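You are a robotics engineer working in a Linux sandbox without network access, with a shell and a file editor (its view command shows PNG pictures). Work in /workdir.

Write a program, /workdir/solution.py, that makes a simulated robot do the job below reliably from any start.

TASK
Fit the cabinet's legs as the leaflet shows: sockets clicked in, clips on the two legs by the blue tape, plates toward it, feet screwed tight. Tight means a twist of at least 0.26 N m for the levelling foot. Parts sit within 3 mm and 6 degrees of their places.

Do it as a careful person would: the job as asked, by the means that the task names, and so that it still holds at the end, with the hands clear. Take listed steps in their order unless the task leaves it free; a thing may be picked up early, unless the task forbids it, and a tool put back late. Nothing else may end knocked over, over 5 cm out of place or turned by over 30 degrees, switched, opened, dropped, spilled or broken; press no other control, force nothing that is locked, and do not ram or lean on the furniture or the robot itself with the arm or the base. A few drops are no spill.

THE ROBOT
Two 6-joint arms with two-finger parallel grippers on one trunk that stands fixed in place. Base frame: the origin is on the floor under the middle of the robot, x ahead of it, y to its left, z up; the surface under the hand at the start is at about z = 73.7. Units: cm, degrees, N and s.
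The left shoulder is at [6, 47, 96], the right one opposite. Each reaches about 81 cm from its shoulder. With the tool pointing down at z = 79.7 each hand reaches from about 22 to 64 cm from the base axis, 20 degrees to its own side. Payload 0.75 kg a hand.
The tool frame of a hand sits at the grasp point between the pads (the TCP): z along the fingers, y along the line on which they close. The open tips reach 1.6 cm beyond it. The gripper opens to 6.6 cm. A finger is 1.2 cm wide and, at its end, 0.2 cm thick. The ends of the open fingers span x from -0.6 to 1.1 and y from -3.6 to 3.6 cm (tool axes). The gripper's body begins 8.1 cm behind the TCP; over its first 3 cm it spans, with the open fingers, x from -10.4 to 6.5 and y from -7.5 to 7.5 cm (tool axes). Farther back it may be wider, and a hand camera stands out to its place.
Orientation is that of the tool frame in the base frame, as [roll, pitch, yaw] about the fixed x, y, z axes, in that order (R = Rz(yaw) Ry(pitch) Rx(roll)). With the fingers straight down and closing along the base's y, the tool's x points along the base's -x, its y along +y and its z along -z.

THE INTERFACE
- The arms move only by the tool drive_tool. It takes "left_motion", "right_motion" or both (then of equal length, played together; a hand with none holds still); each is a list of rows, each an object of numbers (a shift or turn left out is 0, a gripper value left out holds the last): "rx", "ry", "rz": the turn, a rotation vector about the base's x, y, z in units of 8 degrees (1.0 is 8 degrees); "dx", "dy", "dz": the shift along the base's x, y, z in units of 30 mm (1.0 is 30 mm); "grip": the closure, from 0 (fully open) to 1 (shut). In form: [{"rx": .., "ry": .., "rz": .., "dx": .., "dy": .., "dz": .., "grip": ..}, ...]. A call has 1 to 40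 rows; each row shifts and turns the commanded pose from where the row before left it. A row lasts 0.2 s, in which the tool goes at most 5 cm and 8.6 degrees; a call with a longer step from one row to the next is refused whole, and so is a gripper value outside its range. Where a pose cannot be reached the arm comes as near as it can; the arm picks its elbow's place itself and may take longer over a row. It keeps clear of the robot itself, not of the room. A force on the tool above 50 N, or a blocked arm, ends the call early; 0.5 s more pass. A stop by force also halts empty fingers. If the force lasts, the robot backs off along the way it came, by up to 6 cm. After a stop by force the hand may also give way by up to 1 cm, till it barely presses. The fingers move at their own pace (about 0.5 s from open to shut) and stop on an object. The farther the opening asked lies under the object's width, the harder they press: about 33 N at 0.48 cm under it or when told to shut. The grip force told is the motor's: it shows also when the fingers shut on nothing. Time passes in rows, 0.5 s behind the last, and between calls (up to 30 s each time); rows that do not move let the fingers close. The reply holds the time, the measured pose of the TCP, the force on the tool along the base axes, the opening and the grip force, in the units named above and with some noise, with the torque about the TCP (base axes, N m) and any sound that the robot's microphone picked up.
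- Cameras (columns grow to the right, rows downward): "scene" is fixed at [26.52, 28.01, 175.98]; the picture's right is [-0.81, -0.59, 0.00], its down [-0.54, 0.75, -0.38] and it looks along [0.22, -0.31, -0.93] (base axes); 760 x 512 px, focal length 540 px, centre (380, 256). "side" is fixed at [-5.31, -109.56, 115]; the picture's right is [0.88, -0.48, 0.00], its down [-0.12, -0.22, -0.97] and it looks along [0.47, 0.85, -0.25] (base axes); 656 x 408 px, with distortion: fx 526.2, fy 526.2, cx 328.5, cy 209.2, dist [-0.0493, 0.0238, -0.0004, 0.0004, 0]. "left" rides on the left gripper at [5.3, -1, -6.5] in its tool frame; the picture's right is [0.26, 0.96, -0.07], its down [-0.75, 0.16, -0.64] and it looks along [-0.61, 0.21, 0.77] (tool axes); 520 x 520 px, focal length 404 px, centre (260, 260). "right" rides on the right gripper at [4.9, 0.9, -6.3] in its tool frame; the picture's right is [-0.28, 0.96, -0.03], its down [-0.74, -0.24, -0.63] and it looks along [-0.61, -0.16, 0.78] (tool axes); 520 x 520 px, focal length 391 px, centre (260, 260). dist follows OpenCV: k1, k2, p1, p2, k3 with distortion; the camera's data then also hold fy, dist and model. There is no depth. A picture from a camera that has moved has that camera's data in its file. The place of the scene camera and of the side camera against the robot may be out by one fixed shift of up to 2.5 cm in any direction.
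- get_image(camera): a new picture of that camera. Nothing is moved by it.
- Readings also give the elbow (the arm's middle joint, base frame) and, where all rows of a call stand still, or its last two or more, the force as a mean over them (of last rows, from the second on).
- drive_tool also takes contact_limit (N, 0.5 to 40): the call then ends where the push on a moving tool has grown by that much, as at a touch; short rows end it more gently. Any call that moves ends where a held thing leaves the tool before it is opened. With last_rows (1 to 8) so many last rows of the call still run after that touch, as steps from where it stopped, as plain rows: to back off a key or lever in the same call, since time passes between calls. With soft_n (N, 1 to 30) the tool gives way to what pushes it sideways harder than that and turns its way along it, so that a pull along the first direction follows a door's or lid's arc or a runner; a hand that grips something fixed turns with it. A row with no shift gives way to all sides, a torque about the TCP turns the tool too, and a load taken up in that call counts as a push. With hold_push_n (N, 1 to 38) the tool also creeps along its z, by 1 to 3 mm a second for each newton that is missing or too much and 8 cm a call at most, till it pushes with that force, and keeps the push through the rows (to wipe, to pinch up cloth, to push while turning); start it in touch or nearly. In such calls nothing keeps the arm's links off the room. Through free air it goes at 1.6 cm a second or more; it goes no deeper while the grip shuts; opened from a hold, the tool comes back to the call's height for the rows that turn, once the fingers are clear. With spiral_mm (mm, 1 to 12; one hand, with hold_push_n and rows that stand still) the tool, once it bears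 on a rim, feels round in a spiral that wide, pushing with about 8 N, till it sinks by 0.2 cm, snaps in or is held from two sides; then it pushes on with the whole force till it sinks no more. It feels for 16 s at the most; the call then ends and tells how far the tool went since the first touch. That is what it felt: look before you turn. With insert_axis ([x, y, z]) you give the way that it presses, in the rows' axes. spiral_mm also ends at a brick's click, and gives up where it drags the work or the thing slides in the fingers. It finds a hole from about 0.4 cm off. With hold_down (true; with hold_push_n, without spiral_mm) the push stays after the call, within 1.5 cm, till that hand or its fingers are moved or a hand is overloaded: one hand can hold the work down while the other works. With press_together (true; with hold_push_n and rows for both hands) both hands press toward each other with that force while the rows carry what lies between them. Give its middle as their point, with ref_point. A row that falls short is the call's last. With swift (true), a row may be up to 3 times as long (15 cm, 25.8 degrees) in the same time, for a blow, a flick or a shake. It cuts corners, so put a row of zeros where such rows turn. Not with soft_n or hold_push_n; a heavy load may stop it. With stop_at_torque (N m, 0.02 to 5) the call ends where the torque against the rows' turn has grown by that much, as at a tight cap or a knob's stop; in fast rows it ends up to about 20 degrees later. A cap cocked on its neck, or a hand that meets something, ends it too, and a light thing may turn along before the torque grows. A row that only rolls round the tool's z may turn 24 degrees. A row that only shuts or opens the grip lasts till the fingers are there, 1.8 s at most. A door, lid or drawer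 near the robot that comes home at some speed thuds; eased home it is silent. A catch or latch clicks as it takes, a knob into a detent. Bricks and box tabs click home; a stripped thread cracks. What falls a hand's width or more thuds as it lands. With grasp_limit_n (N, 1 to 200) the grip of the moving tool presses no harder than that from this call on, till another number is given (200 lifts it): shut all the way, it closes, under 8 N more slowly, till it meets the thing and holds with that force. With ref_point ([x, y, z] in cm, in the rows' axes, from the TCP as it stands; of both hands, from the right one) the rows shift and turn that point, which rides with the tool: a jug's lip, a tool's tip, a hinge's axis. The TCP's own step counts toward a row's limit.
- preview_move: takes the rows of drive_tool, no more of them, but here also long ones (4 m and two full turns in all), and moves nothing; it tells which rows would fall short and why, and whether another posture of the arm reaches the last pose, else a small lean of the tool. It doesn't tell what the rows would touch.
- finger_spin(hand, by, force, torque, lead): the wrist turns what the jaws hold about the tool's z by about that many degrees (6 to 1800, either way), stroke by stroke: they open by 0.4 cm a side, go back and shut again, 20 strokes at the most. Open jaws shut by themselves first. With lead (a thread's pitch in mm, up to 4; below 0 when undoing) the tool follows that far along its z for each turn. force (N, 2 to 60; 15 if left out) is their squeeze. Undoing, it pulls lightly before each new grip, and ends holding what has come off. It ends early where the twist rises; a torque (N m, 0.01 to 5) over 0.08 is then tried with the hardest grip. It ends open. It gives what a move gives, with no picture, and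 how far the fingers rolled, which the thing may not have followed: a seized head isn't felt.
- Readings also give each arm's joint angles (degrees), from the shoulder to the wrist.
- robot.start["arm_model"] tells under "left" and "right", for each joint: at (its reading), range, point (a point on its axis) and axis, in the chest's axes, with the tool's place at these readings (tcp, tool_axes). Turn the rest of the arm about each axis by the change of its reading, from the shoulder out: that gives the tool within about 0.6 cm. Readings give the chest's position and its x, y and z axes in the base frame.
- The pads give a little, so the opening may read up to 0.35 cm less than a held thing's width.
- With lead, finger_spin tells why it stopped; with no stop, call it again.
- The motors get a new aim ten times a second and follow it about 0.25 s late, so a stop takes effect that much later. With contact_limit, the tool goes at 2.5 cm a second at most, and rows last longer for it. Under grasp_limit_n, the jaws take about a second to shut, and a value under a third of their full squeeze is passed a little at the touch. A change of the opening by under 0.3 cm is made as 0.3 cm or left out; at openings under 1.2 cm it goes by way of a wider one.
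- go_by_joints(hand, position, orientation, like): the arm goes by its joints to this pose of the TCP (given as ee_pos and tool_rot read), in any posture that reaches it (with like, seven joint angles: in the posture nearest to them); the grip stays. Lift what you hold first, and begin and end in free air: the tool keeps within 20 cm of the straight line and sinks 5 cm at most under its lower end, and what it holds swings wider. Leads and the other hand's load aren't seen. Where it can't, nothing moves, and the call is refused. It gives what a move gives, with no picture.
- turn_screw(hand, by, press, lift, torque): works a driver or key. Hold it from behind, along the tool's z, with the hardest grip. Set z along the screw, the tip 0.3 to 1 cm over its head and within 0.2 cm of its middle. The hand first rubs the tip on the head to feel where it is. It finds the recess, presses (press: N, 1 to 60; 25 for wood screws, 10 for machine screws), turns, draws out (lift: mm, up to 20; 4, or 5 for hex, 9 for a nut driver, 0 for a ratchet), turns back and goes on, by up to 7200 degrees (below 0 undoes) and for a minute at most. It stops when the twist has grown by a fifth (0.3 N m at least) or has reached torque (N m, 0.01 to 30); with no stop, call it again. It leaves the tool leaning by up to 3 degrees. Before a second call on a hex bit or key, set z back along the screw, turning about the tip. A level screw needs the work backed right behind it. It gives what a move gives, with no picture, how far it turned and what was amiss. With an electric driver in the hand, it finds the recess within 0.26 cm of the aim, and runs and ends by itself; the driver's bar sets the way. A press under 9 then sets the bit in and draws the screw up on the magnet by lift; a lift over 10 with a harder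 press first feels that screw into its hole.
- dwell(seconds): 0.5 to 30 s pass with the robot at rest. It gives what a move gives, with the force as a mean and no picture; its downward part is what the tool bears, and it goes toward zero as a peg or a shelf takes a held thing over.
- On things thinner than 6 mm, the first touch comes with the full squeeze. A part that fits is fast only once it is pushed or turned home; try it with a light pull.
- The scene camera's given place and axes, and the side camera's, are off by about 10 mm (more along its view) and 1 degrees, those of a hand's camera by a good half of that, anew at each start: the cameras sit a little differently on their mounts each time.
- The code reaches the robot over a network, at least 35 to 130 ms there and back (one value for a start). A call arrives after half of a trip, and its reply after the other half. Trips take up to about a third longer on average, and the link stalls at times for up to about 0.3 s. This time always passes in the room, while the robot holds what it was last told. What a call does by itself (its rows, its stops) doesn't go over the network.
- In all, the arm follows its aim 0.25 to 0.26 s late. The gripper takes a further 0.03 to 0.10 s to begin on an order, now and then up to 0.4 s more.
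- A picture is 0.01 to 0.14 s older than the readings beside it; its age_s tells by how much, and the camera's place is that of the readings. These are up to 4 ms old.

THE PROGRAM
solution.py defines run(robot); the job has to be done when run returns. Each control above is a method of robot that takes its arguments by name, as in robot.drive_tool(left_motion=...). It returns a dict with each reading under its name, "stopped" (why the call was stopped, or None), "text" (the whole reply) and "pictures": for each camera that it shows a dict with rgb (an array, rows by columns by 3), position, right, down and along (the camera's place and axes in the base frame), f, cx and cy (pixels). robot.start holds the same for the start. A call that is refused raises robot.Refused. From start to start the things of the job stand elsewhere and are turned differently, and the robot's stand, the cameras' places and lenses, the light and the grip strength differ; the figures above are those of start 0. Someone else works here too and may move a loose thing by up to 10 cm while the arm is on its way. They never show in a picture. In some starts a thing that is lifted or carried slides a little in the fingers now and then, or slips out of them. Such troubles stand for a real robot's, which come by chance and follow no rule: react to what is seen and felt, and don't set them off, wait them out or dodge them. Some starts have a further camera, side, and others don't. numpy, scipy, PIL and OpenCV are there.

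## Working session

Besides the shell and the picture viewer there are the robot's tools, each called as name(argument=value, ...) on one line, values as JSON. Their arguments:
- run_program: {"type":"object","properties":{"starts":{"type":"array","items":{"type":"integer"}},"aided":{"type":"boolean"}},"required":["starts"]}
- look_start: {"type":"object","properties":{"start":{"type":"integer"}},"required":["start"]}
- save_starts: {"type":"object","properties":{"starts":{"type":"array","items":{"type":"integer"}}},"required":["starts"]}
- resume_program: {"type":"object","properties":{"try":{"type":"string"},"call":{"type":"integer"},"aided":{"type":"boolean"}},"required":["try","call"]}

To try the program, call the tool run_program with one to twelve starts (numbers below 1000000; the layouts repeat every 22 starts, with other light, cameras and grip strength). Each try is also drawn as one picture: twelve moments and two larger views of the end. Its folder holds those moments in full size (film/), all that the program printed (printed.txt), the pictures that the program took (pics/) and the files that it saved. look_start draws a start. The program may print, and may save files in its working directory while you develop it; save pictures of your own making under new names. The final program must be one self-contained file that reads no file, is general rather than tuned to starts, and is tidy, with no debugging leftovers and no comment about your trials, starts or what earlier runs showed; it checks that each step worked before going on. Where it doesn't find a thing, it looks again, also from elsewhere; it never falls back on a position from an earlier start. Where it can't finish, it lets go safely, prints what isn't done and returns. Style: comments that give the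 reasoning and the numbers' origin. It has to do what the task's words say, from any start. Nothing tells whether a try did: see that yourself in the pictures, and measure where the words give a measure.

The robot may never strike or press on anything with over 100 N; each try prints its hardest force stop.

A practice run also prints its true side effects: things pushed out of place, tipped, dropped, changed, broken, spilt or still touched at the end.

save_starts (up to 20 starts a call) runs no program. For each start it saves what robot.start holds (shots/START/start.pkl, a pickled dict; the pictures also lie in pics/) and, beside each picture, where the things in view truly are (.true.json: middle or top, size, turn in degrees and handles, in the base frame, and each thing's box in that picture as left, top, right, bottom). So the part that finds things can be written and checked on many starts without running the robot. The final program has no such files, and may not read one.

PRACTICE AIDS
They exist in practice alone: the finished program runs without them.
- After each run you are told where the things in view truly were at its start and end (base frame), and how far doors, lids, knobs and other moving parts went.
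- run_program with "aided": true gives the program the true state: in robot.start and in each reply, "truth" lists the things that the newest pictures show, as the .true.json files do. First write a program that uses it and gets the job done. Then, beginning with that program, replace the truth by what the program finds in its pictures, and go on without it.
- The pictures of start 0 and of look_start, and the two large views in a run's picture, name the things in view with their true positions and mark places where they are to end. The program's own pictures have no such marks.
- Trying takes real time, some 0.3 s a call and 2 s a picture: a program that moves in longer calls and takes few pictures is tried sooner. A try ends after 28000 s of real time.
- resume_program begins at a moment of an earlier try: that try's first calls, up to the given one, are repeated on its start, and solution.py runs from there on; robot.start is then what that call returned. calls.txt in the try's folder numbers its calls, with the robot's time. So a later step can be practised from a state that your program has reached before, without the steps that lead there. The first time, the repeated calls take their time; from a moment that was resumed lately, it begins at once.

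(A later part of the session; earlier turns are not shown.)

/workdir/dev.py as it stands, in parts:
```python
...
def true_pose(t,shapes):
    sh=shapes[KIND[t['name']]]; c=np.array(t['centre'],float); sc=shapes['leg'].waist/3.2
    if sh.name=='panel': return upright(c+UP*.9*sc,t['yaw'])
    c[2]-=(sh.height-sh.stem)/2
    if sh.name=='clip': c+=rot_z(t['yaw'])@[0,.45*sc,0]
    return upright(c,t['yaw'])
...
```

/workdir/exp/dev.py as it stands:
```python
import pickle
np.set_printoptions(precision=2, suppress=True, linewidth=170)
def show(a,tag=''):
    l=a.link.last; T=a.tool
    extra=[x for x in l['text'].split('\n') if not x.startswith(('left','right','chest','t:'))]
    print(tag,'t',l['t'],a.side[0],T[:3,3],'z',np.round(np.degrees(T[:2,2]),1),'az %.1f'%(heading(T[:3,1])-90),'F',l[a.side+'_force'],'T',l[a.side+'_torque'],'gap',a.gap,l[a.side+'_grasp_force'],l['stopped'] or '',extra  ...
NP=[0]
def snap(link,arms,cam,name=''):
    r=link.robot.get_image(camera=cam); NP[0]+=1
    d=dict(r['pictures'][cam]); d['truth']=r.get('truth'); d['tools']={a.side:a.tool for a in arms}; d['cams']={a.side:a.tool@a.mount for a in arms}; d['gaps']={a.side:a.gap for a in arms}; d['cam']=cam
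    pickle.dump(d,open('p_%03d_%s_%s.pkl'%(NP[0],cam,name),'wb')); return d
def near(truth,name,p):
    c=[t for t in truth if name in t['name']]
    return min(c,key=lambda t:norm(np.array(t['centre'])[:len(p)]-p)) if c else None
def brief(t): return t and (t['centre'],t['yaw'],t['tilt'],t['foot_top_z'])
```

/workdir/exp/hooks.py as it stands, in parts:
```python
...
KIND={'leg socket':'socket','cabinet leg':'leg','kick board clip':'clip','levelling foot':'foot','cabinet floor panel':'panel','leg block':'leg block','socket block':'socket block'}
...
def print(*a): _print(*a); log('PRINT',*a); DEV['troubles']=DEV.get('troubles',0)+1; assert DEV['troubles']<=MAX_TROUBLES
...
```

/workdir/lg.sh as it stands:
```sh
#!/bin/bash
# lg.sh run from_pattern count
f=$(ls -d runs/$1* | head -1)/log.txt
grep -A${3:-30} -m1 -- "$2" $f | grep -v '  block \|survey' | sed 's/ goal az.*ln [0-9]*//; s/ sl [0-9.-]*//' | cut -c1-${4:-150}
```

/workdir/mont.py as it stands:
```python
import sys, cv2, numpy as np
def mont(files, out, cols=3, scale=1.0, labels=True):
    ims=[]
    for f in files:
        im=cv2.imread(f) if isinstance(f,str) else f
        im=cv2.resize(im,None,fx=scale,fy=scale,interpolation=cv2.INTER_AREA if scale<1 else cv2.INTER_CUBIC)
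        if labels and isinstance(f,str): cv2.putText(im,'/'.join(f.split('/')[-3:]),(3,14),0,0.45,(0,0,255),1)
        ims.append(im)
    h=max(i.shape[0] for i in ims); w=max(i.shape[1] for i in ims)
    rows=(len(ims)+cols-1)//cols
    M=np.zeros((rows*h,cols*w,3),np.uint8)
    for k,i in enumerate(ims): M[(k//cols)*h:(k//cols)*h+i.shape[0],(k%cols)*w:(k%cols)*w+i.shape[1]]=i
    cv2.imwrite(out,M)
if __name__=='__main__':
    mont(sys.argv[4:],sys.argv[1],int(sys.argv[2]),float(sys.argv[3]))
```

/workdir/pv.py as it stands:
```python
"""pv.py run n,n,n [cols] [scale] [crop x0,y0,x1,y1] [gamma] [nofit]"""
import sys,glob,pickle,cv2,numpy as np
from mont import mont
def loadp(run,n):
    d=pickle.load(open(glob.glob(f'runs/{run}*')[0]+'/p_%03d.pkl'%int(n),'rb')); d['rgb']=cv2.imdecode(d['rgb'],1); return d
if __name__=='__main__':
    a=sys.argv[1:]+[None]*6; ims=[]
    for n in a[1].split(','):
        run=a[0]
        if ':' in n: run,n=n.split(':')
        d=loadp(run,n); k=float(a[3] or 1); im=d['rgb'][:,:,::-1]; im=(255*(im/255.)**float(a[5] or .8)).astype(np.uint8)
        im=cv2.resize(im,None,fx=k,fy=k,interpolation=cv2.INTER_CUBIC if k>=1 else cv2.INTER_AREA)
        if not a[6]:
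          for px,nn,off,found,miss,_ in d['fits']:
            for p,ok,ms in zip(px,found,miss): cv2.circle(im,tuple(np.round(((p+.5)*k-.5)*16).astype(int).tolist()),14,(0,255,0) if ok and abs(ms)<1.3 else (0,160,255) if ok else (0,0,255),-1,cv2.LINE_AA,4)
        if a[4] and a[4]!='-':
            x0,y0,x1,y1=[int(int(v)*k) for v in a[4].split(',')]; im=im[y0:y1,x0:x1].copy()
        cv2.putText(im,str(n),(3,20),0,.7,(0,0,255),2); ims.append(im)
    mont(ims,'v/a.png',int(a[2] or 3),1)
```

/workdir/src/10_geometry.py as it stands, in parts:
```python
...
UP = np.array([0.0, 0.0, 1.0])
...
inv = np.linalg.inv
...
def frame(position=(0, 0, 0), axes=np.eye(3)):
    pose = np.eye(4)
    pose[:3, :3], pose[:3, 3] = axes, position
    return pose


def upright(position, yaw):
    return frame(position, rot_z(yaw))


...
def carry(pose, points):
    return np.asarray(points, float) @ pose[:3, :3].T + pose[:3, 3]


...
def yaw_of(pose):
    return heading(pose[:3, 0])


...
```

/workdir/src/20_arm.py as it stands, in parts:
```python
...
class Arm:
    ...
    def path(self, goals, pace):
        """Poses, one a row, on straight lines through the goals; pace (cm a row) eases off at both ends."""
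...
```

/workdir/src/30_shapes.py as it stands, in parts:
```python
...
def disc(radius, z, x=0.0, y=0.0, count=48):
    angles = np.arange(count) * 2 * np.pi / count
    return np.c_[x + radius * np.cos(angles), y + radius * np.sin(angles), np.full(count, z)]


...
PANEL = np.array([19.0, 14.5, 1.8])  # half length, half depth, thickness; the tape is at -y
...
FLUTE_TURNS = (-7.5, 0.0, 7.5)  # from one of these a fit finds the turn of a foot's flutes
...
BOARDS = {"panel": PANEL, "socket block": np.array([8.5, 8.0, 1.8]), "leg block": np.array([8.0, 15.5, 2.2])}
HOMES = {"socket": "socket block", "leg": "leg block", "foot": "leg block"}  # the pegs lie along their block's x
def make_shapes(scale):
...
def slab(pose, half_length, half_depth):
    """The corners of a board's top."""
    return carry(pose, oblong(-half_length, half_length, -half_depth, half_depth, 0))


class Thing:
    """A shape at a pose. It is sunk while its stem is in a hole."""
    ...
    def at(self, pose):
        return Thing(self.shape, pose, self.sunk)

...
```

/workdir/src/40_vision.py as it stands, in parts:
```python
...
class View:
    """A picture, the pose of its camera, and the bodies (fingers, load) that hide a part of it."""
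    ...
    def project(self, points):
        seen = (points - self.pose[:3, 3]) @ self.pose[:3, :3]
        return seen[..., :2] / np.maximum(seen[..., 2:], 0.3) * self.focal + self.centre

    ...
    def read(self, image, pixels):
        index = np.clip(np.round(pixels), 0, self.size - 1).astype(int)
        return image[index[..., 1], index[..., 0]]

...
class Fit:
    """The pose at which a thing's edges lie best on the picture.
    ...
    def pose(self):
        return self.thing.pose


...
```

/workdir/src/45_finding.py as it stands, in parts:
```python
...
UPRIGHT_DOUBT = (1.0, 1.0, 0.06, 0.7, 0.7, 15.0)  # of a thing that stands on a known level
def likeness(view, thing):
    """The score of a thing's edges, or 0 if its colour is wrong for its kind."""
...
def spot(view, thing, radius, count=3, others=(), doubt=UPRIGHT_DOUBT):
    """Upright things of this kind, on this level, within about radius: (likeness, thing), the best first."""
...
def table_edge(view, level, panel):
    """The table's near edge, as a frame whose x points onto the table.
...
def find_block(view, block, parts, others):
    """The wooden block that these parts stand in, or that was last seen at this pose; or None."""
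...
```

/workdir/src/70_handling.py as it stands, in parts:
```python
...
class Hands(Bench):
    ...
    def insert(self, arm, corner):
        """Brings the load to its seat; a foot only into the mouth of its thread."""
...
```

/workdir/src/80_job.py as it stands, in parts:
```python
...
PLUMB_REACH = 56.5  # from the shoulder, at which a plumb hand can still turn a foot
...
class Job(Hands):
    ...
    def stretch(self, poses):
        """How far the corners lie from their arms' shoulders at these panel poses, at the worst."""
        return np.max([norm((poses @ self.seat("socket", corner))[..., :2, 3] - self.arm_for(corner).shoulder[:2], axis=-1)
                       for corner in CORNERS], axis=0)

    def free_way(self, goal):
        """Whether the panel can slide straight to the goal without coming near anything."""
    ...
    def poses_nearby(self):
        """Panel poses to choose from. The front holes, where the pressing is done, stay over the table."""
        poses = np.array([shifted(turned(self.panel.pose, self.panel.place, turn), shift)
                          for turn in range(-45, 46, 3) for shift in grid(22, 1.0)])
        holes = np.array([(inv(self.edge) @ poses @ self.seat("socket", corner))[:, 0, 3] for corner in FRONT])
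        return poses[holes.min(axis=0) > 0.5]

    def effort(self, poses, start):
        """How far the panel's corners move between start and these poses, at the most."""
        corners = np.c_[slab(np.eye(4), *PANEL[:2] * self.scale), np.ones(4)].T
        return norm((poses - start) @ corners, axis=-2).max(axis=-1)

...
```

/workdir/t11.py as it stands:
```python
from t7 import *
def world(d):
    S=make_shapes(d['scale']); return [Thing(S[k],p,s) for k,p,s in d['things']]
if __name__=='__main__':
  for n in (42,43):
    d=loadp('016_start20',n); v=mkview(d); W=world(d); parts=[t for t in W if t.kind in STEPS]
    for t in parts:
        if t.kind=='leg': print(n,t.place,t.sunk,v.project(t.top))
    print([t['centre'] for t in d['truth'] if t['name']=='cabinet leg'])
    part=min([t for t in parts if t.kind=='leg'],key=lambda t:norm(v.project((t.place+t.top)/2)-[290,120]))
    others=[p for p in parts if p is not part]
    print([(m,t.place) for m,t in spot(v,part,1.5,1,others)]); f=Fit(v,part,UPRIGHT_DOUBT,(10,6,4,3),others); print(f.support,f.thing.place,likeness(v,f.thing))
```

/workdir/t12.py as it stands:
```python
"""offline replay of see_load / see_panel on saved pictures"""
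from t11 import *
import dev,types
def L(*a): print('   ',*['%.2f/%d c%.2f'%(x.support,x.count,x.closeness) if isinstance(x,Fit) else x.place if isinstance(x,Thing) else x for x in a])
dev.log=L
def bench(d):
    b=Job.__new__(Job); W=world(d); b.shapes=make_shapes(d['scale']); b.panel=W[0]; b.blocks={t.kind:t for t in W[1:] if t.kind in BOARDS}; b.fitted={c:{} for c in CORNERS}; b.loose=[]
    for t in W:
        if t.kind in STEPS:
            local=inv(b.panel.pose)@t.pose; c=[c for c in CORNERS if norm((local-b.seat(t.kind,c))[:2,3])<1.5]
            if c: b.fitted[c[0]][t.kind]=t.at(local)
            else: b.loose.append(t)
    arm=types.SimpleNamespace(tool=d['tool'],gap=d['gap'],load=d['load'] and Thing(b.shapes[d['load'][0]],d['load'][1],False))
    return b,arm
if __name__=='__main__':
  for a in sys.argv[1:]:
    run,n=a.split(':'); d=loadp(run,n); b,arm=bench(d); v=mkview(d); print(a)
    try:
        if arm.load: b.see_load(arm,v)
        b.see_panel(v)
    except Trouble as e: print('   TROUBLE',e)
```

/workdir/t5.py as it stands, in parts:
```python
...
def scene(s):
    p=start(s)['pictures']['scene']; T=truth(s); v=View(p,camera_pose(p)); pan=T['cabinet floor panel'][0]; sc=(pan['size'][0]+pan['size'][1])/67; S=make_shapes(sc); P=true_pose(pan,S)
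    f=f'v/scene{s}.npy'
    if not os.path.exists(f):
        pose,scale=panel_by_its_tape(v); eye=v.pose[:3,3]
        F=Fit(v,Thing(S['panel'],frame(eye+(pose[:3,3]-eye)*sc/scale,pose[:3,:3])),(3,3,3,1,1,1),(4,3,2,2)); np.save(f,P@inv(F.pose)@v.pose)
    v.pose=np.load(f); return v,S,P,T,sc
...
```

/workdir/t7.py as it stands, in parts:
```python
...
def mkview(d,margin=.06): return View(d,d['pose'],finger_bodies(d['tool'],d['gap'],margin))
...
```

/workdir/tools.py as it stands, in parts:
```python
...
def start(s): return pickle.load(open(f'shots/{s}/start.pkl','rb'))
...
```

```bash
cd /workdir
f() { grep -- "$2" runs/$1/log.txt | sed 's/ goal az.*ln [0-9]*//; s/ sl [0-9.-]*//' | cut -c1-${3:-170}; }; for r in 018_start8 018_start15 018_start20; do echo $r; f $r "twists" 110; f $r "seat.*\(foot\|clip\)"; done
```

```text
018_start8
 947 #67 c628   twists [0.17 0.26 0.41 0.44 0.52 0.51 0.54] r[56.90 -14.85 87.92] az 82 ln 15 Fz 1 Tz 0.54 gap
1099 #70 c695   twists [0.09 0.13 0.17 0.25 0.38 0.49 0.69] r[39.27 -15.59 88.01] az -166 ln 0 Fz 2 Tz 0.69 ga
1379 #75 c849   twists [0.10 0.14 0.16 0.34 0.31 0.60] l[54.90 11.54 88.43] az 19 ln 20 Fz 1 Tz 0.65 gap 4.53 
1579 #80 c952   twists [0.09 0.13 0.14 0.15 0.15 0.28 0.46 0.53 0.53 0.52] l[37.52 10.77 88.16] az 98 ln 0 Fz 
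1665 #85 c1011   twists [0.18 0.17 0.24 0.33 0.40 0.60] l[50.42 17.48 87.92] az 118 ln 0 Fz 1 Tz 0.60 gap 4.47
1706 #87 c1042   twists [0.13 0.14 0.28 0.38 0.47 0.67] r[51.36 -9.29 87.94] az 95 ln 9 Fz 3 Tz 0.72 gap 4.53 
 620 #60 c437   seat sup 0.97/97 [0.01 0.02 0.01 -0.46 -0.00 0.15] clip[37.59 10.73 78.78] y-86 t0.4 (err[0.19 -0.10 -0.01] y-0 T0)
 712 #65 c501   seat sup 0.94/63 [-0.03 0.05 0.02 -0.10 0.04 0.41] clip[39.32 -15.60 78.80] y-86 t0.1 (err[0.21 -0.14 0.01] y-0 T1)
 953 #68 c633   seat sup 0.97/115 [0.13 -0.01 0.04 1.17 -0.26 86.13] foot[56.73 -14.67 86.21] y-0 t1.0 (err[0.13 -0.27 0.02] y-0 T0)
1104 #71 c700   seat sup 0.91/176 [-0.03 -0.06 0.08 1.00 1.25 -8.85] foot[39.14 -15.63 86.20] y-96 t1.7 (err[0.14 -0.13 0.01] y0 T0)
1385 #76 c854   seat sup 0.86/180 [-0.03 -0.05 0.08 0.10 0.25 6.73] foot[55.17 11.74 86.24] y-80 t0.3 (err[0.17 -0.16 0.04] y-0 T0)
1584 #81 c957   seat sup 0.92/166 [0.01 -0.01 0.02 1.17 0.17 97.51] foot[37.56 10.78 86.12] y11 t1.0 (err[0.17 -0.11 -0.08] y-0 T0)
1638 #85 c991   seat sup 0.93/172 [-0.02 0.03 -0.01 0.41 0.44 -14.74] foot[50.47 17.44 86.12] y-103 t0.6 (err[0.27 -0.16 -0.08] y0 T0)
1670 #86 c1016   seat sup 0.92/165 [-0.04 -0.10 -0.06 -0.46 -0.56 6.87] foot[50.35 17.44 86.04] y-81 t0.8 (err[0.15 -0.16 -0.16] y-0 T0)
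1678 #87 c1019   seat sup 0.85/135 [0.05 0.09 0.03 -0.11 -0.66 15.19] foot[51.49 -9.10 86.19] y-73 t0.7 (err[0.09 -0.30 -0.01] y0 T0)
1711 #88 c1047   seat sup 0.92/135 [-0.08 -0.07 -0.10 0.54 -0.55 81.17] foot[51.35 -8.99 86.10] y-7 t0.7 (err[0.16 -0.29 -0.10] y0 T0)
018_start15
 803 #67 c539   twists [0.14 0.17 0.08 0.25 0.29 0.42 0.58] r[48.08 -11.85 86.77] az -170 ln 0 Fz 1 Tz 0.58 ga
 946 #70 c605   twists [0.13 0.13 0.22 0.31 0.25 0.30 0.30 0.29 0.25 0.28 0.28 0.25 0.28 0.38 0.57] r[30.99 -1
1128 #75 c706   twists [0.07 0.07 0.09 0.14 0.15 0.24 0.36 0.51 0.57] l[50.02 13.71 87.85] az 111 ln 0 Fz 0 Tz
1300 #80 c796   twists [0.03 0.04 0.05 0.13 0.19 0.29 0.37 0.48 0.63] l[32.95 15.15 86.86] az 99 ln 0 Fz -1 Tz
 571 #60 c407   seat sup 0.95/93 [-0.00 -0.12 0.06 0.08 -0.15 0.39] clip[32.69 15.03 77.83] y-93 t0.2 (err[0.09 0.05 -0.09] y-0 T1)
 657 #65 c472   seat sup 0.94/87 [-0.03 0.07 0.02 -0.18 0.60 0.88] clip[31.29 -10.45 77.87] y-93 t0.3 (err[0.09 0.06 -0.05] y0 T1)
 808 #68 c544   seat sup 0.82/168 [-0.04 0.01 -0.04 1.91 0.75 95.65] foot[47.97 -11.71 84.86] y2 t1.8 (err[-0.03 -0.00 -0.13] y-0 T0)
 951 #71 c610   seat sup 0.89/169 [-0.01 0.01 0.20 -0.10 0.00 -0.90] foot[30.99 -10.45 85.13] y-95 t0.1 (err[0.09 0.15 0.03] y0 T0)
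1133 #76 c711   seat sup 0.86/152 [0.01 0.00 0.04 0.97 -0.02 -5.99] foot[49.86 13.89 84.94] y-100 t0.9 (err[0.16 -0.01 -0.06] y-0 T0)
1306 #81 c801   seat sup 0.91/151 [-0.02 0.04 0.07 0.35 0.22 0.49] foot[32.87 15.13 84.94] y-94 t0.4 (err[0.17 0.13 -0.06] y0 T0)
1370 #87 c842   seat sup 0.51/161 [0.05 0.13 0.60 0.51 0.11 4.49] foot[45.59 22.60 85.48] y-106 t0.5 (err[-0.11 0.10 0.39] y0 T3)
1390 #90 c855   seat sup 0.46/169 [-0.01 0.28 0.67 -0.52 1.58 -14.23] foot[36.85 -1.35 85.65] y-125 t1.5 (err[-0.25 -0.14 0.45] y0 T4)
018_start20
 815 #73 c542   twists [0.13 0.20 0.28 0.34 0.42 0.44 0.42 0.41 0.44 0.57] r[51.10 -16.07 86.78] az -178 ln 1 
 965 #76 c603   twists [0.08 0.17 0.18 0.21 0.23 0.39 0.49 0.64] r[33.98 -18.90 87.06] az -165 ln 0 Fz 0 Tz 0.
1163 #81 c701   twists [0.14 0.13 0.25 0.35 0.43 0.41 0.43 0.48 0.70] l[46.66 9.06 86.72] az 106 ln 0 Fz 2 Tz 
 586 #63 c419   seat sup 0.82/89 [-0.09 -0.05 -0.11 -0.85 -0.08 -0.43] clip[29.90 6.40 77.88] y-81 t0.9 (err[-0.28 0.14 0.07] y0 T0)
 660 #71 c472   seat sup 0.91/110 [0.13 -0.05 -0.01 -0.75 -0.35 0.37] clip[34.50 -18.86 77.97] y-80 t0.8 (err[0.02 0.48 0.15] y0 T0)
 820 #74 c547   seat sup 0.87/176 [0.04 -0.02 -0.06 -0.67 -0.61 84.87] foot[50.88 -16.38 85.01] y4 t0.7 (err[-0.32 0.22 -0.09] y-0 T0)
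 970 #77 c608   seat sup 0.87/175 [0.03 -0.05 -0.01 -0.89 -0.02 85.49] foot[33.94 -19.06 85.10] y5 t0.8 (err[-0.26 0.24 0.00] y-0 T0)
1168 #82 c706   seat sup 0.89/162 [-0.04 -0.07 -0.10 -1.09 -0.43 70.67] foot[46.44 9.29 85.02] y-9 t1.1 (err[-0.36 0.19 -0.08] y-0 T0)
```

```bash
cd /workdir && ./lg.sh 018_start15 "putting" 30 200; ./lg.sh 018_start8 "putting" 16 200; ./lg.sh 018_start20 "front left foot" 12 200
```

```text
1306 #81 c801 == putting the panel back 0
1310 #82 c803 slide [40.45 1.62 75.23 -0.00 -0.00 -93.96] [51.45 7.48 75.23 -0.00 -0.00 -108.52] 65.02
1316 #83 c805   panel sup 1.00/94 sup 1.00/22 sup 1.00/32 [-0.02 0.05 -0.02 0.05 -0.05 -0.09] panel[40.50 1.64 75.20] y-94 t0.1 (err[0.20 -0.06 -0.15] y-0 T0)
1321 #83 c809   round l[32.91 15.08 87.00] az -20 ln 0 Fz -2 Tz -0.08 gap 6.57 off[0.05 0.01 0.03]
1327 #84 c813   panel sup 1.00/137 sup 1.00/22 sup 1.00/40 [-0.13 0.10 0.03 0.23 -0.27 0.09] panel[40.60 1.77 75.26] y-94 t0.4 (err[0.31 0.06 -0.10] y0 T0)
1332 #84 c819   round r[31.19 -10.42 87.01] az 10 ln 0 Fz 0 Tz -0.05 gap 6.57 off[0.03 0.04 0.04]
1341 #84 c822   slid [1.05 -0.54 0.00 0.00 0.00 -0.23] l[46.52 21.02 87.07] az -36 ln 1 Fz 4 Tz 0.06 gap 4.38 r[38.56 -2.22 86.89] az -4 ln 1 sl 2.7 Fz 3 Tz 0.13 gap 4.38
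1342 #84 c823   slid [-0.03 -0.02 0.00 0.00 0.00 -0.55] l[47.44 21.87 87.14] az -36 ln 1 Fz 2 Tz -0.06 gap 4.38 r[39.36 -1.27 86.90] az -4 ln 1 sl 1.3 Fz 0 Tz -0.13 gap 4.38
1352 #84 c831 == front left foot 0
1357 #85 c834   panel sup 0.61/72 sup 0.19/27 sup 0.47/32 [0.71 0.19 0.00 -0.00 -0.01 -1.17] panel[51.39 6.78 75.23] y-110 t0.0 (err[2.59 -0.92 -0.13] y-0 T0)
1357 #85 c834   panel sup 0.87/75 sup 0.25/20 sup 0.58/67 [0.66 -2.37 -0.01 -0.03 -0.02 -1.17] panel[48.99 7.66 75.22] y-110 t0.0 (err[0.19 -0.04 -0.14] y-0 T0)
1357 #85 c834 PRINT front left foot: the panel isn't where it was
1357 #85 c834 == front left foot 1
1370 #87 c842   panel sup 1.00/79 sup 0.88/24 sup 1.00/33 [0.00 0.09 -0.04 -0.05 -0.09 -0.04] panel[49.06 7.66 75.19] y-110 t0.1 (err[0.26 -0.04 -0.17] y-0 T0)
1370 #87 c842   seat sup 0.51/161 [0.05 0.13 0.60 0.51 0.11 4.49] foot[45.59 22.60 85.48] y-106 t0.5 (err[-0.11 0.10 0.39] y0 T3)
1370 #87 c842 PRINT front left foot: the foot isn't on its corner
1370 #87 c842 == front left foot 2
1377 #88 c848 PRINT front left foot: no loose foot is to be seen
1377 #88 c848 == front left foot 3
1584 #81 c957 == putting the panel back 0
1589 #82 c959 slide [47.16 -1.95 76.18 0.00 0.00 -86.70] [60.54 5.27 76.18 0.00 0.00 -86.28] 75.45
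1595 #83 c961   panel sup 1.00/104 sup 1.00/24 sup 1.00/38 [-0.04 0.02 -0.01 0.10 -0.09 -0.01] panel[47.17 -1.91 76.16] y-87 t0.1 (err[0.17 -0.21 -0.02] y-1 T0)
1602 #83 c967   round l[37.60 10.71 88.21] az -10 ln 0 Fz -3 Tz 0.15 gap 6.57 off[-0.03 -0.06 0.01]
1607 #84 c971   panel sup 1.00/79 sup 1.00/38 [0.03 0.10 -0.01 -0.02 0.01 -0.02] panel[47.28 -1.93 76.16] y-87 t0.0 (err[0.28 -0.23 -0.02] y-1 T0)
1613 #84 c976   round r[38.96 -15.67 88.28] az 20 ln 12 Fz -2 Tz 0.01 gap 6.57 off[-0.04 0.04 -0.01]
1621 #84 c979   slid [0.25 -0.47 0.00 0.00 0.00 1.55] l[50.10 17.06 88.19] az -10 ln 1 Fz 3 Tz 0.15 gap 4.47 r[52.27 -8.77 88.34] az 20 ln 11 sl 1.6 Fz 4 Tz -0.16 gap 4.50
1622 #84 c980   slid [0.02 0.00 0.00 0.00 0.00 0.87] l[50.70 17.41 88.20] az -12 ln 1 Fz 4 Tz 0.15 gap 4.47 r[52.56 -8.39 88.34] az 19 ln 12 sl 1.2 Fz 4 Tz 0.15 gap 4.50
1633 #84 c988 == front left foot 0
1638 #85 c991   panel sup 0.96/139 sup 0.81/31 sup 0.77/56 [0.65 -0.87 -0.01 0.06 -0.01 -2.50] panel[59.72 4.54 76.16] y-88 t0.1 (err[0.23 -0.16 -0.02] y0 T0)
1638 #85 c991   seat sup 0.93/172 [-0.02 0.03 -0.01 0.41 0.44 -14.74] foot[50.47 17.44 86.12] y-103 t0.6 (err[0.27 -0.16 -0.08] y0 T0)
1642 #85 c993   round l[50.49 17.42 88.19] az -30 ln 0 Fz 3 Tz -0.08 gap 6.57 off[0.02 -0.01 0.00]
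1650 #85 c998   stroke 4.20 [50.51 17.48 -0.02] l[50.45 17.51 87.98] az -34 ln 0 Fz 1 Tz 0.08 gap 4.50 True
1665 #85 c1011   twists [0.18 0.17 0.24 0.33 0.40 0.60] l[50.42 17.48 87.92] az 118 ln 0 Fz 1 Tz 0.60 gap 4.47 off[-0.03 0.03 0.04]
1168 #82 c706 == front left foot 0
1175 #83 c709   look 12.50 [0.02 0.06 -0.21] foot[58.86 -41.30 75.66] y94 t0.5 (err[-0.14 0.40 -0.03] y0 T0)
1179 #83 c712   round r[58.81 -41.29 77.56] az 10 ln 0 Fz 3 Tz 0.03 gap 6.59 off[-0.06 0.01 -0.14]
1189 #84 c717   load sup 0.92/140 [0.02 0.08 -0.04 0.76 -4.53 0.65] foot[29.60 4.32 85.10] y146 t6.7 (err[-0.29 0.33 0.11] y-0 T7)
1189 #84 c717   panel sup 1.00/30 sup 1.00/26 [-0.18 0.08 -0.01 0.07 -0.06 -0.07] panel[40.31 -4.68 75.41] y-80 t0.1 (err[-0.18 0.41 0.05] y-0 T0)
1196 #84 c723   down r[36.71 -0.80 78.93] az 75 ln 4 Fz 2 Tz 0.03 gap 4.41 off[0.01 -0.13 -0.11]
1210 #86 c731 PRINT front left foot: the foot isn't where it was
1210 #86 c731 == front left foot 1
1218 #87 c737 PRINT front left foot: no loose foot is to be seen
1218 #87 c737 == front left foot 2
```

```bash
cd /workdir && python3 pv.py 018_start20 85,86,87 3 .7 - 1; cat > /tmp/m.py <<'E'
import sys; sys.path.insert(0,'/workdir')
from t12 import *
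for n in (85,86,87):
    d=loadp('018_start20',n); b,arm=bench(d); v=mkview(d) if d['tool'] is not None else View(d,d['pose'])
    part=[p for p in b.loose if p.kind=='foot'][0]
    f=max((Fit(v,part.at(part.pose@upright((0,0,0),a)),UPRIGHT_DOUBT,(10,6,4,3) if n<87 else (3,2,2)) for a in FLUTE_TURNS),key=lambda f:f.closeness); print(n,part.place,f.support,f.thing.place,likeness(v,f.thing),[(m,t.place) for m,t in spot(v,part,1.5,1)])
    c=v.project(f.thing.top); print(v.read(v.sharp,c),v.read(v.sharp,v.project(f.thing.top+disc(3,0,count=4))))
E
python3 /tmp/m.py
```

```text
85 [36.65 -0.81 77.13] 0.1902439024390244 [36.69 -0.83 77.1 ] 0.029075103832713268 []
[ 92.05  99.96 103.25] [[189.34 175.62 144.99]
 [173.08 161.55 128.51]
 [116.37 120.99 122.7 ]
 [205.97 200.25 174.75]]
86 [36.65 -0.81 77.13] 0.4492753623188406 [36.42 -0.77 77.13] 0.2092218772658702 []
[ 99.05 106.74 109.75] [[194.36 182.65 151.02]
 [167.04 153.66 122.73]
 [123.51 120.08 112.2 ]
 [214.72 209.59 180.26]]
87 [36.65 -0.81 77.13] 0.5092592592592593 [36.44 -0.73 77.13] -0.04508125524109772 [(np.float64(0.7310054599061659), array([35.87, -1.58, 77.13]))]
[146.44 146.24 158.48] [[172.99 152.41 134.05]
 [158.64 137.46 119.06]
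 [ 70.47  58.65  51.69]
 [129.69 117.09 113.85]]
```

View /workdir/v/a.png

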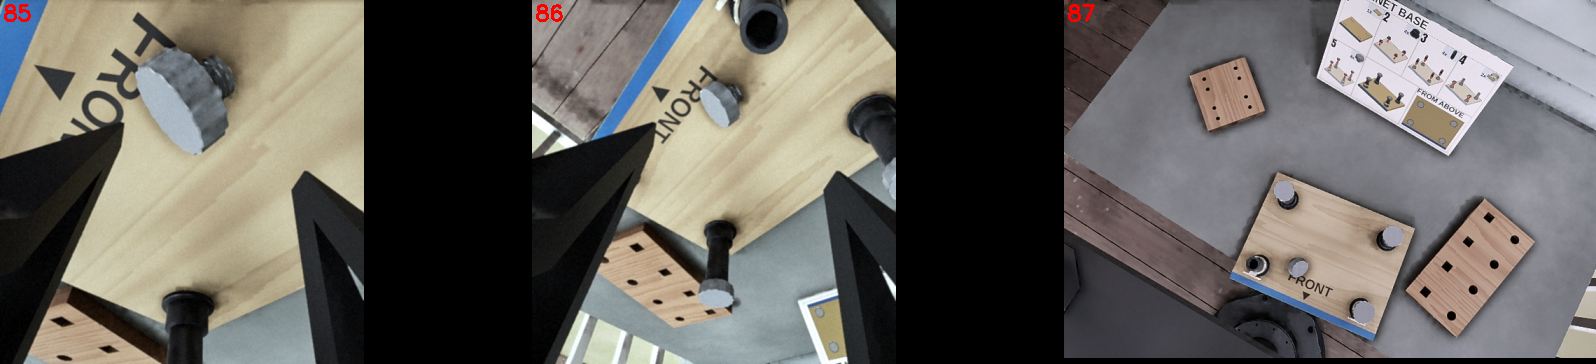

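```bash
cd /workdir && for r in 018_start20 018_start15 018_start8; do echo $r; grep -B3 "  down [lr]\[" runs/$r/log.txt | grep "load\|down" | sed 's/ goal az.*ln [0-9]*//; s/ sl [0-9.-]*//; s/^.*load sup/L/; s/^.*down ./   D/; s/\[[0-9. -]*\] \(y[0-9-]*\|az\)/ \1/' | paste - - | cut -c1-200; done; grep "load" runs/018_start20/log.txt | sed 's/^.*load sup//; s/\] \([a-z]*\)\[.*/] \1/' | paste - - 
```

```text
018_start20
L 0.93/145 [-0.07 0.01 0.02 -0.12 0.46 0.33] socket y40 t0.7 (err[-0.26 0.19 0.08] y-0 T1)	   D az -21 ln 28 Fz 4 Tz -0.06 gap 3.82 off[0.00 -0.02 -0.05]
L 1.00/137 [-0.02 0.01 -0.03 0.00 0.14 0.18] socket y-5 t0.3 (err[-0.29 0.12 0.03] y0 T0)	   D az -75 ln 16 Fz 4 Tz 0.00 gap 3.86 off[0.05 -0.12 -0.10]
L 0.75/114 [0.26 0.07 -0.27 -0.31 1.09 -2.54] leg y112 t1.1 (err[-0.19 0.38 0.08] y-0 T1)	   D az 48 ln 21 Fz 3 Tz -0.01 gap 2.89 off[-0.01 0.20 -0.04]
L 0.89/89 [0.11 0.08 -0.09 0.14 -0.06 -24.73] leg y90 t0.5 (err[-0.21 0.37 0.06] y-1 T1)	   D az 62 ln 1 Fz 6 Tz -0.04 gap 2.89 off[0.04 0.17 -0.05]
L 0.88/223 [0.04 0.02 -0.01 0.52 -0.72 0.36] clip y-110 t1.0 (err[-0.20 0.20 -0.05] y0 T1)	   D az -19 ln 0 Fz 4 Tz 0.00 gap 3.82 off[0.00 0.05 -0.15]
L 0.90/147 [0.05 0.08 -0.07 -0.07 -0.13 -0.07] foot y130 t0.6 (err[-0.26 0.28 0.14] y-0 T1)	   D az 54 ln 13 Fz 7 Tz -0.07 gap 4.41 off[0.06 0.12 -0.03]
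L 0.92/140 [0.02 0.08 -0.04 0.76 -4.53 0.65] foot y146 t6.7 (err[-0.29 0.33 0.11] y-0 T7)	   D az 75 ln 4 Fz 2 Tz 0.03 gap 4.41 off[0.01 -0.13 -0.11]
018_start15
L 0.89/137 [0.02 -0.01 0.02 0.04 0.12 -0.16] socket y71 t0.2 (err[0.10 0.05 -0.02] y0 T0)	   D az -31 ln 28 Fz 4 Tz -0.03 gap 3.78 off[0.12 -0.17 0.08]
L 0.93/135 [0.07 -0.01 0.07 -0.11 -0.03 0.05] socket y56 t0.6 (err[0.15 0.00 0.01] y0 T0)	   D az -46 ln 24 Fz 6 Tz -0.06 gap 3.78 off[0.08 -0.30 0.07]
L 0.89/93 [0.01 0.01 -0.07 -0.44 -0.14 -32.02] leg y114 t0.4 (err[0.06 -0.08 -0.10] y-1 T1)	   D az 95 ln 29 Fz 4 Tz -0.01 gap 2.88 off[0.02 0.01 -0.09]
L 0.88/97 [-0.06 -0.00 0.03 -0.37 -0.15 -8.74] leg y138 t0.1 (err[0.00 -0.01 -0.06] y-0 T0)	   D az 75 ln 4 Fz 4 Tz 0.03 gap 2.88 off[0.03 -0.11 -0.03]
L 0.94/222 [0.06 -0.00 0.03 -0.20 -1.01 -0.37] clip y-94 t1.2 (err[0.11 0.04 -0.05] y0 T1)	   D az -10 ln 0 Fz 4 Tz -0.01 gap 3.78 off[-0.01 -0.06 0.04]
L 0.81/140 [-0.04 0.01 0.00 0.31 -0.12 0.37] foot y147 t0.5 (err[-0.04 -0.21 -0.09] y-0 T1)	   D az 52 ln 20 Fz 4 Tz -0.06 gap 4.35 off[-0.04 0.21 -0.04]
L 0.94/140 [-0.06 -0.00 0.03 -0.03 0.24 -0.36] foot y146 t0.2 (err[0.01 0.01 -0.15] y-0 T0)	   D az 51 ln 1 Fz 4 Tz 0.00 gap 4.35 off[-0.12 -0.04 -0.03]
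018_start8
L 0.92/136 [0.02 0.00 0.06 0.37 0.10 -0.03] socket y78 t0.6 (err[0.16 -0.15 0.06] y0 T1)	   D az -25 ln 11 Fz 6 Tz 0.03 gap 3.93 off[0.02 0.06 0.03]
L 0.97/130 [0.09 -0.01 0.05 0.24 -0.17 0.25] socket y79 t0.5 (err[0.13 -0.18 0.02] y0 T1)	   D az -15 ln 8 Fz 6 Tz 0.00 gap 3.93 off[0.03 -0.14 0.03]
L 0.86/64 [0.03 0.03 -0.01 -0.10 -0.34 -0.48] leg y93 t0.3 (err[0.19 -0.22 -0.04] y-4 T1)	   D az 47 ln 28 Fz 4 Tz 0.01 gap 2.97 off[0.04 0.00 -0.02]
L 0.89/98 [0.03 0.02 0.15 -0.07 0.04 -8.25] leg y146 t0.1 (err[0.15 -0.19 -0.03] y-0 T0)	   D az 79 ln 9 Fz 5 Tz 0.02 gap 2.97 off[0.07 0.15 0.01]
L 0.92/224 [0.01 0.00 -0.03 0.27 -0.39 0.15] clip y-101 t0.8 (err[0.16 -0.08 -0.02] y-0 T1)	   D az -21 ln 0 Fz 4 Tz -0.04 gap 3.87 off[0.04 0.09 -0.03]
L 0.94/145 [-0.09 0.03 0.02 -0.96 0.15 0.34] foot y139 t0.9 (err[0.13 -0.21 0.07] y0 T1)	   D az 57 ln 24 Fz 2 Tz -0.05 gap 4.53 off[0.09 0.01 0.17]
L 0.89/142 [0.10 0.03 -0.03 0.11 -0.07 0.11] foot y139 t0.5 (err[0.12 -0.21 0.01] y-0 T0)	   D az 50 ln 0 Fz 4 Tz -0.04 gap 4.47 off[0.15 0.06 0.04]
 1.00/128 [-0.09 0.01 0.02 0.20 -0.02 -0.06] socket	 0.93/145 [-0.07 0.01 0.02 -0.12 0.46 0.33] socket
 0.89/148 [0.05 0.07 0.02 -0.20 -0.07 -0.49] socket	 0.98/133 [-0.01 0.01 -0.02 -0.09 -0.25 0.10] socket
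 1.00/137 [-0.02 0.01 -0.03 0.00 0.14 0.18] socket	 0.89/131 [0.03 0.07 0.01 -0.05 0.08 0.04] socket
 0.89/103 [0.04 0.06 -0.23 0.93 -0.29 6.18] leg	 0.90/99 [0.13 0.07 -0.22 0.04 0.56 -4.21] leg
 0.75/114 [0.26 0.07 -0.27 -0.31 1.09 -2.54] leg	 0.99/85 [0.18 0.00 0.02 0.36 -0.13 2.97] leg
 0.89/89 [0.11 0.08 -0.09 0.14 -0.06 -24.73] leg	 0.88/81 [0.04 0.00 -0.01 -0.04 0.06 -3.01] leg
 0.90/220 [-0.06 0.02 0.03 0.22 -0.62 0.22] clip	 0.88/223 [0.04 0.02 -0.01 0.52 -0.72 0.36] clip
 0.89/228 [-0.02 0.06 0.02 -0.20 -0.20 0.21] clip	 0.89/142 [0.03 0.07 -0.11 0.08 -0.02 -0.02] foot
 0.92/142 [0.03 0.08 -0.09 0.34 -0.09 -0.09] foot	 0.90/147 [0.05 0.08 -0.07 -0.07 -0.13 -0.07] foot
 0.83/146 [-0.02 -0.02 0.01 0.07 0.26 -0.43] foot	 0.92/140 [0.02 0.08 -0.04 0.76 -4.53 0.65] foot
```

```bash
cd /workdir && cat t6.py | head -40; cat tools.py | head -20
```

```text
from t5 import *
import random
for s in range(26):
    v,S,P,T,sc=scene(s); t0=time.time(); o=[]
    allp=[Thing(S[KIND[k]],true_pose(t,S)) for k in KIND if k!='cabinet floor panel' for t in T.get(k,[])]
    for n,k in (('socket block','leg socket'),('leg block','cabinet leg')):
      ps=[p for p in allp if HOMES.get(p.kind)==n]; c=np.mean([p.place for p in ps],0)
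      for sub in (ps,[random.choice(ps)]):
        b=find_block(v,Thing(S[n],frame(UP*(P[2,3]-1.8*sc+BOARDS[n][2]*sc))),sub,allp)
        o+=[b and (len(sub),(b.place-c)[:2].round(1).tolist(),round(wrap(yaw_of(b.pose)-T[k][0]['yaw'],180)),round(float(scores(v,b,np.zeros((1,3)),1.,v.mask([]))[0]),2))]
    print(s,*o,'%.1f'%(time.time()-t0))
import json,glob,pickle,numpy as np,cv2
from mont import mont
np.set_printoptions(precision=2,suppress=True,linewidth=170)
def truth(s):
    T={}
    for f in glob.glob(f'shots/{s}/pics/*.true.json'):
        for t in json.load(open(f))['things']:
            T[(t['name'],tuple(t.get('centre',t.get('top'))))]=t
    by={}
    for (n,c),t in T.items(): by.setdefault(n,[]).append(t)
    return by
def start(s): return pickle.load(open(f'shots/{s}/start.pkl','rb'))
def proj(p,P):
    d=np.asarray(P,float)-np.array(p['position']); z=d@np.array(p['along'])
    return np.stack([p['cx']+p['f']*(d@np.array(p['right']))/z,p['cy']+p['f']*(d@np.array(p['down']))/z],-1)
def loadpic(f):
    p=json.load(open(f.replace('.png','.json'))); p['rgb']=cv2.imread(f)[:,:,::-1].copy(); return p
```

```bash
cd /workdir && head -12 t5.py | cut -c1-250; cat > t13.py <<'E'
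"""layouts as Job objects, from truth"""
from t5 import *
import types,dev
def layout(s):
    f=f'/tmp/lay{s}.pkl'
    if not os.path.exists(f):
        v,S,P,T,sc=scene(s); allp=[Thing(S[KIND[k]],true_pose(t,S)) for k in KIND if k!='cabinet floor panel' for t in T.get(k,[])]; B=[]
        for n in ('socket block','leg block'):
            B.append(find_block(v,Thing(S[n],frame(UP*(P[2,3]-1.8*sc+BOARDS[n][2]*sc))),[p for p in allp if HOMES.get(p.kind)==n],allp))
        pickle.dump((sc,P,table_edge(v,P[2,3]-1.8*sc,Thing(S['panel'],P)),[(t.kind,t.pose) for t in allp+B]),open(f,'wb'))
    sc,P,E,L=pickle.load(open(f,'rb')); j=Job(types.SimpleNamespace(start=start(s))); S=j.shapes=make_shapes(sc); j.panel=Thing(S['panel'],P); j.edge=E; j.home=P
    j.blocks={k:Thing(S[k],p) for k,p in L if k in BOARDS}; j.loose=[Thing(S[k],p,k!='clip') for k,p in L if k not in BOARDS]
    return j
if __name__=='__main__':
  for s in range(22):
    j=layout(s); H=j.home; poses=j.poses_nearby(); rel=inv(poses)@H; base=np.maximum(j.stretch(poses),PLUMB_REACH-1)+.05*j.effort(poses,H)
    turn=np.degrees(np.arctan2(rel[:,1,0],rel[:,0,0])); o=[]
    for ok in (True,(abs(turn)<26),(abs(turn)<26)&(abs(rel[:,0,3])<3.5)):
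        c=np.where(ok,base,np.inf); g=next(poses[i] for i in np.argsort(c) if j.free_way(poses[i])); r=inv(g)@H
        o.append('%.1f d(%5.1f %4.1f %3.0f) oh %4.1f'%(j.stretch(g),r[0,3],r[1,3],yaw_of(r),-carry(inv(j.edge),slab(g,*PANEL[:2]*j.scale))[:,0].min()))
    print('%2d'%s,H[:2,3].round(),'%4.0f'%yaw_of(H),'in %4.1f'%carry(inv(j.edge),slab(H,*PANEL[:2]*j.scale))[:,0].min(),' | '.join(o))
E
python3 t13.py
```

```text
from dev import *
def scene(s):
    p=start(s)['pictures']['scene']; T=truth(s); v=View(p,camera_pose(p)); pan=T['cabinet floor panel'][0]; sc=(pan['size'][0]+pan['size'][1])/67; S=make_shapes(sc); P=true_pose(pan,S)
    f=f'v/scene{s}.npy'
    if not os.path.exists(f):
        pose,scale=panel_by_its_tape(v); eye=v.pose[:3,3]
        F=Fit(v,Thing(S['panel'],frame(eye+(pose[:3,3]-eye)*sc/scale,pose[:3,:3])),(3,3,3,1,1,1),(4,3,2,2)); np.save(f,P@inv(F.pose)@v.pose)
    v.pose=np.load(f); return v,S,P,T,sc
if __name__=='__main__':
  ims=[];cl=[]
  for s in range(26):
    v,S,P,T,sc=scene(s); z=P[2,3]-1.8*sc; E=table_edge(v,z,Thing(S['panel'],P))
 0 [55.  4.]  -70 in  3.6 55.5 d( -3.0 13.8  24) oh  4.3 | 55.5 d( -3.0 13.8  24) oh  4.3 | 55.5 d( -3.0 13.8  24) oh  4.3
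 1 [54. -4.] -122 in  2.0 55.9 d(  4.9 12.5 -27) oh  4.3 | 57.3 d(  3.3 12.6 -24) oh  4.7 | 57.3 d(  3.3 12.6 -24) oh  4.7
 2 [53. -0.] -112 in  4.2 56.7 d( -2.4 11.4 -30) oh  6.0 | 57.6 d( -3.6 12.1 -24) oh  5.3 | 57.7 d( -2.6 11.1 -24) oh  4.4
 3 [54. 11.]  -83 in  9.0 58.6 d( -6.3  8.7  21) oh  5.6 | 58.6 d( -6.3  8.7  21) oh  5.6 | 60.7 d( -3.4  9.5  21) oh  5.3
 4 [55.  1.]  -94 in  8.6 55.6 d( -1.2 14.0  -3) oh  4.8 | 55.6 d( -1.2 14.0  -3) oh  4.8 | 55.6 d( -1.2 14.0  -3) oh  4.8
 5 [53. 11.] -110 in  2.8 57.8 d( -6.3  8.7  -6) oh  6.2 | 57.8 d( -6.3  8.7  -6) oh  6.2 | 59.8 d( -3.4  9.5  -6) oh  6.0
 6 [51.  7.]  -89 in  5.0 56.1 d( -6.3  8.8   3) oh  4.6 | 56.1 d( -6.3  8.8   3) oh  4.6 | 57.4 d( -3.1  7.6   9) oh  5.4
 7 [58. -2.]  -99 in 10.6 56.5 d(  3.3 16.4  -3) oh  4.8 | 56.5 d(  3.3 16.4  -3) oh  4.8 | 56.5 d(  3.3 16.4  -3) oh  4.8
 8 [60.  6.]  -86 in  9.2 60.4 d( -5.8 13.1   3) oh  4.6 | 60.4 d( -5.8 13.1   3) oh  4.6 | 61.3 d( -3.5 12.9   6) oh  5.3
 9 [49.  3.]  -87 in  1.4 55.4 d( -3.0  8.0   3) oh  5.5 | 55.4 d( -3.0  8.0   3) oh  5.5 | 55.4 d( -3.0  8.0   3) oh  5.5
10 [51.  0.] -105 in  2.0 55.8 d(  0.9 10.2  -9) oh  5.2 | 55.8 d(  0.9 10.2  -9) oh  5.2 | 55.8 d(  0.9 10.2  -9) oh  5.2
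11 [51.  8.] -103 in  2.0 57.0 d( -5.5  7.6  -9) oh  3.8 | 57.0 d( -5.5  7.6  -9) oh  3.8 | 60.5 d( -3.5  3.6  -6) oh  0.6
12 [51.  6.]  -91 in  8.4 54.9 d( -6.2 10.9   0) oh  2.7 | 54.9 d( -6.2 10.9   0) oh  2.7 | 55.4 d( -3.2 12.9   0) oh  4.7
13 [48.  7.]  -93 in  2.4 56.6 d( -2.4  7.9  -0) oh  5.6 | 56.6 d( -2.4  7.9  -0) oh  5.6 | 56.6 d( -2.4  7.9  -0) oh  5.6
14 [50. 11.]  -96 in  1.2 59.8 d( -3.2  4.3   9) oh  6.1 | 59.8 d( -3.2  4.3   9) oh  6.1 | 59.8 d( -3.2  4.3   9) oh  6.1
15 [51.  8.] -108 in  2.2 55.0 d( -6.6 10.7 -15) oh  4.6 | 55.0 d( -6.6 10.7 -15) oh  4.6 | 57.5 d( -3.4  8.6  -9) oh  4.5
16 [53.  5.]  -69 in  1.6 57.9 d( -3.4 11.2  18) oh  4.8 | 57.9 d( -3.4 11.2  18) oh  4.8 | 57.9 d( -3.4 11.2  18) oh  4.8
17 [51. -2.]  -85 in  4.6 55.4 d(  0.9 10.0  -0) oh  5.4 | 55.4 d(  0.9 10.0  -0) oh  5.4 | 55.4 d(  0.9 10.0  -0) oh  5.4
18 [56.  2.]  -96 in  7.0 56.8 d( -0.7 13.0  -3) oh  5.0 | 56.8 d( -0.7 13.0  -3) oh  5.0 | 56.8 d( -0.7 13.0  -3) oh  5.0
19 [53. 12.]  -97 in  7.2 56.4 d( -8.2 13.9  -6) oh  5.3 | 56.4 d( -8.2 13.9  -6) oh  5.3 | 59.8 d( -3.2 13.9  -6) oh  5.1
20 [56.  6.] -126 in  4.2 56.9 d( -8.7 15.5 -45) oh  4.9 | 60.5 d(-11.9 12.8 -24) oh  5.5 | 67.7 d( -3.4  1.3 -24) oh -7.2
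21 [48. -5.]  -89 in  3.2 55.2 d(  4.1  7.9   0) oh  5.1 | 55.2 d(  4.1  7.9   0) oh  5.1 | 55.8 d(  3.5  6.8  -3) oh  4.9
```

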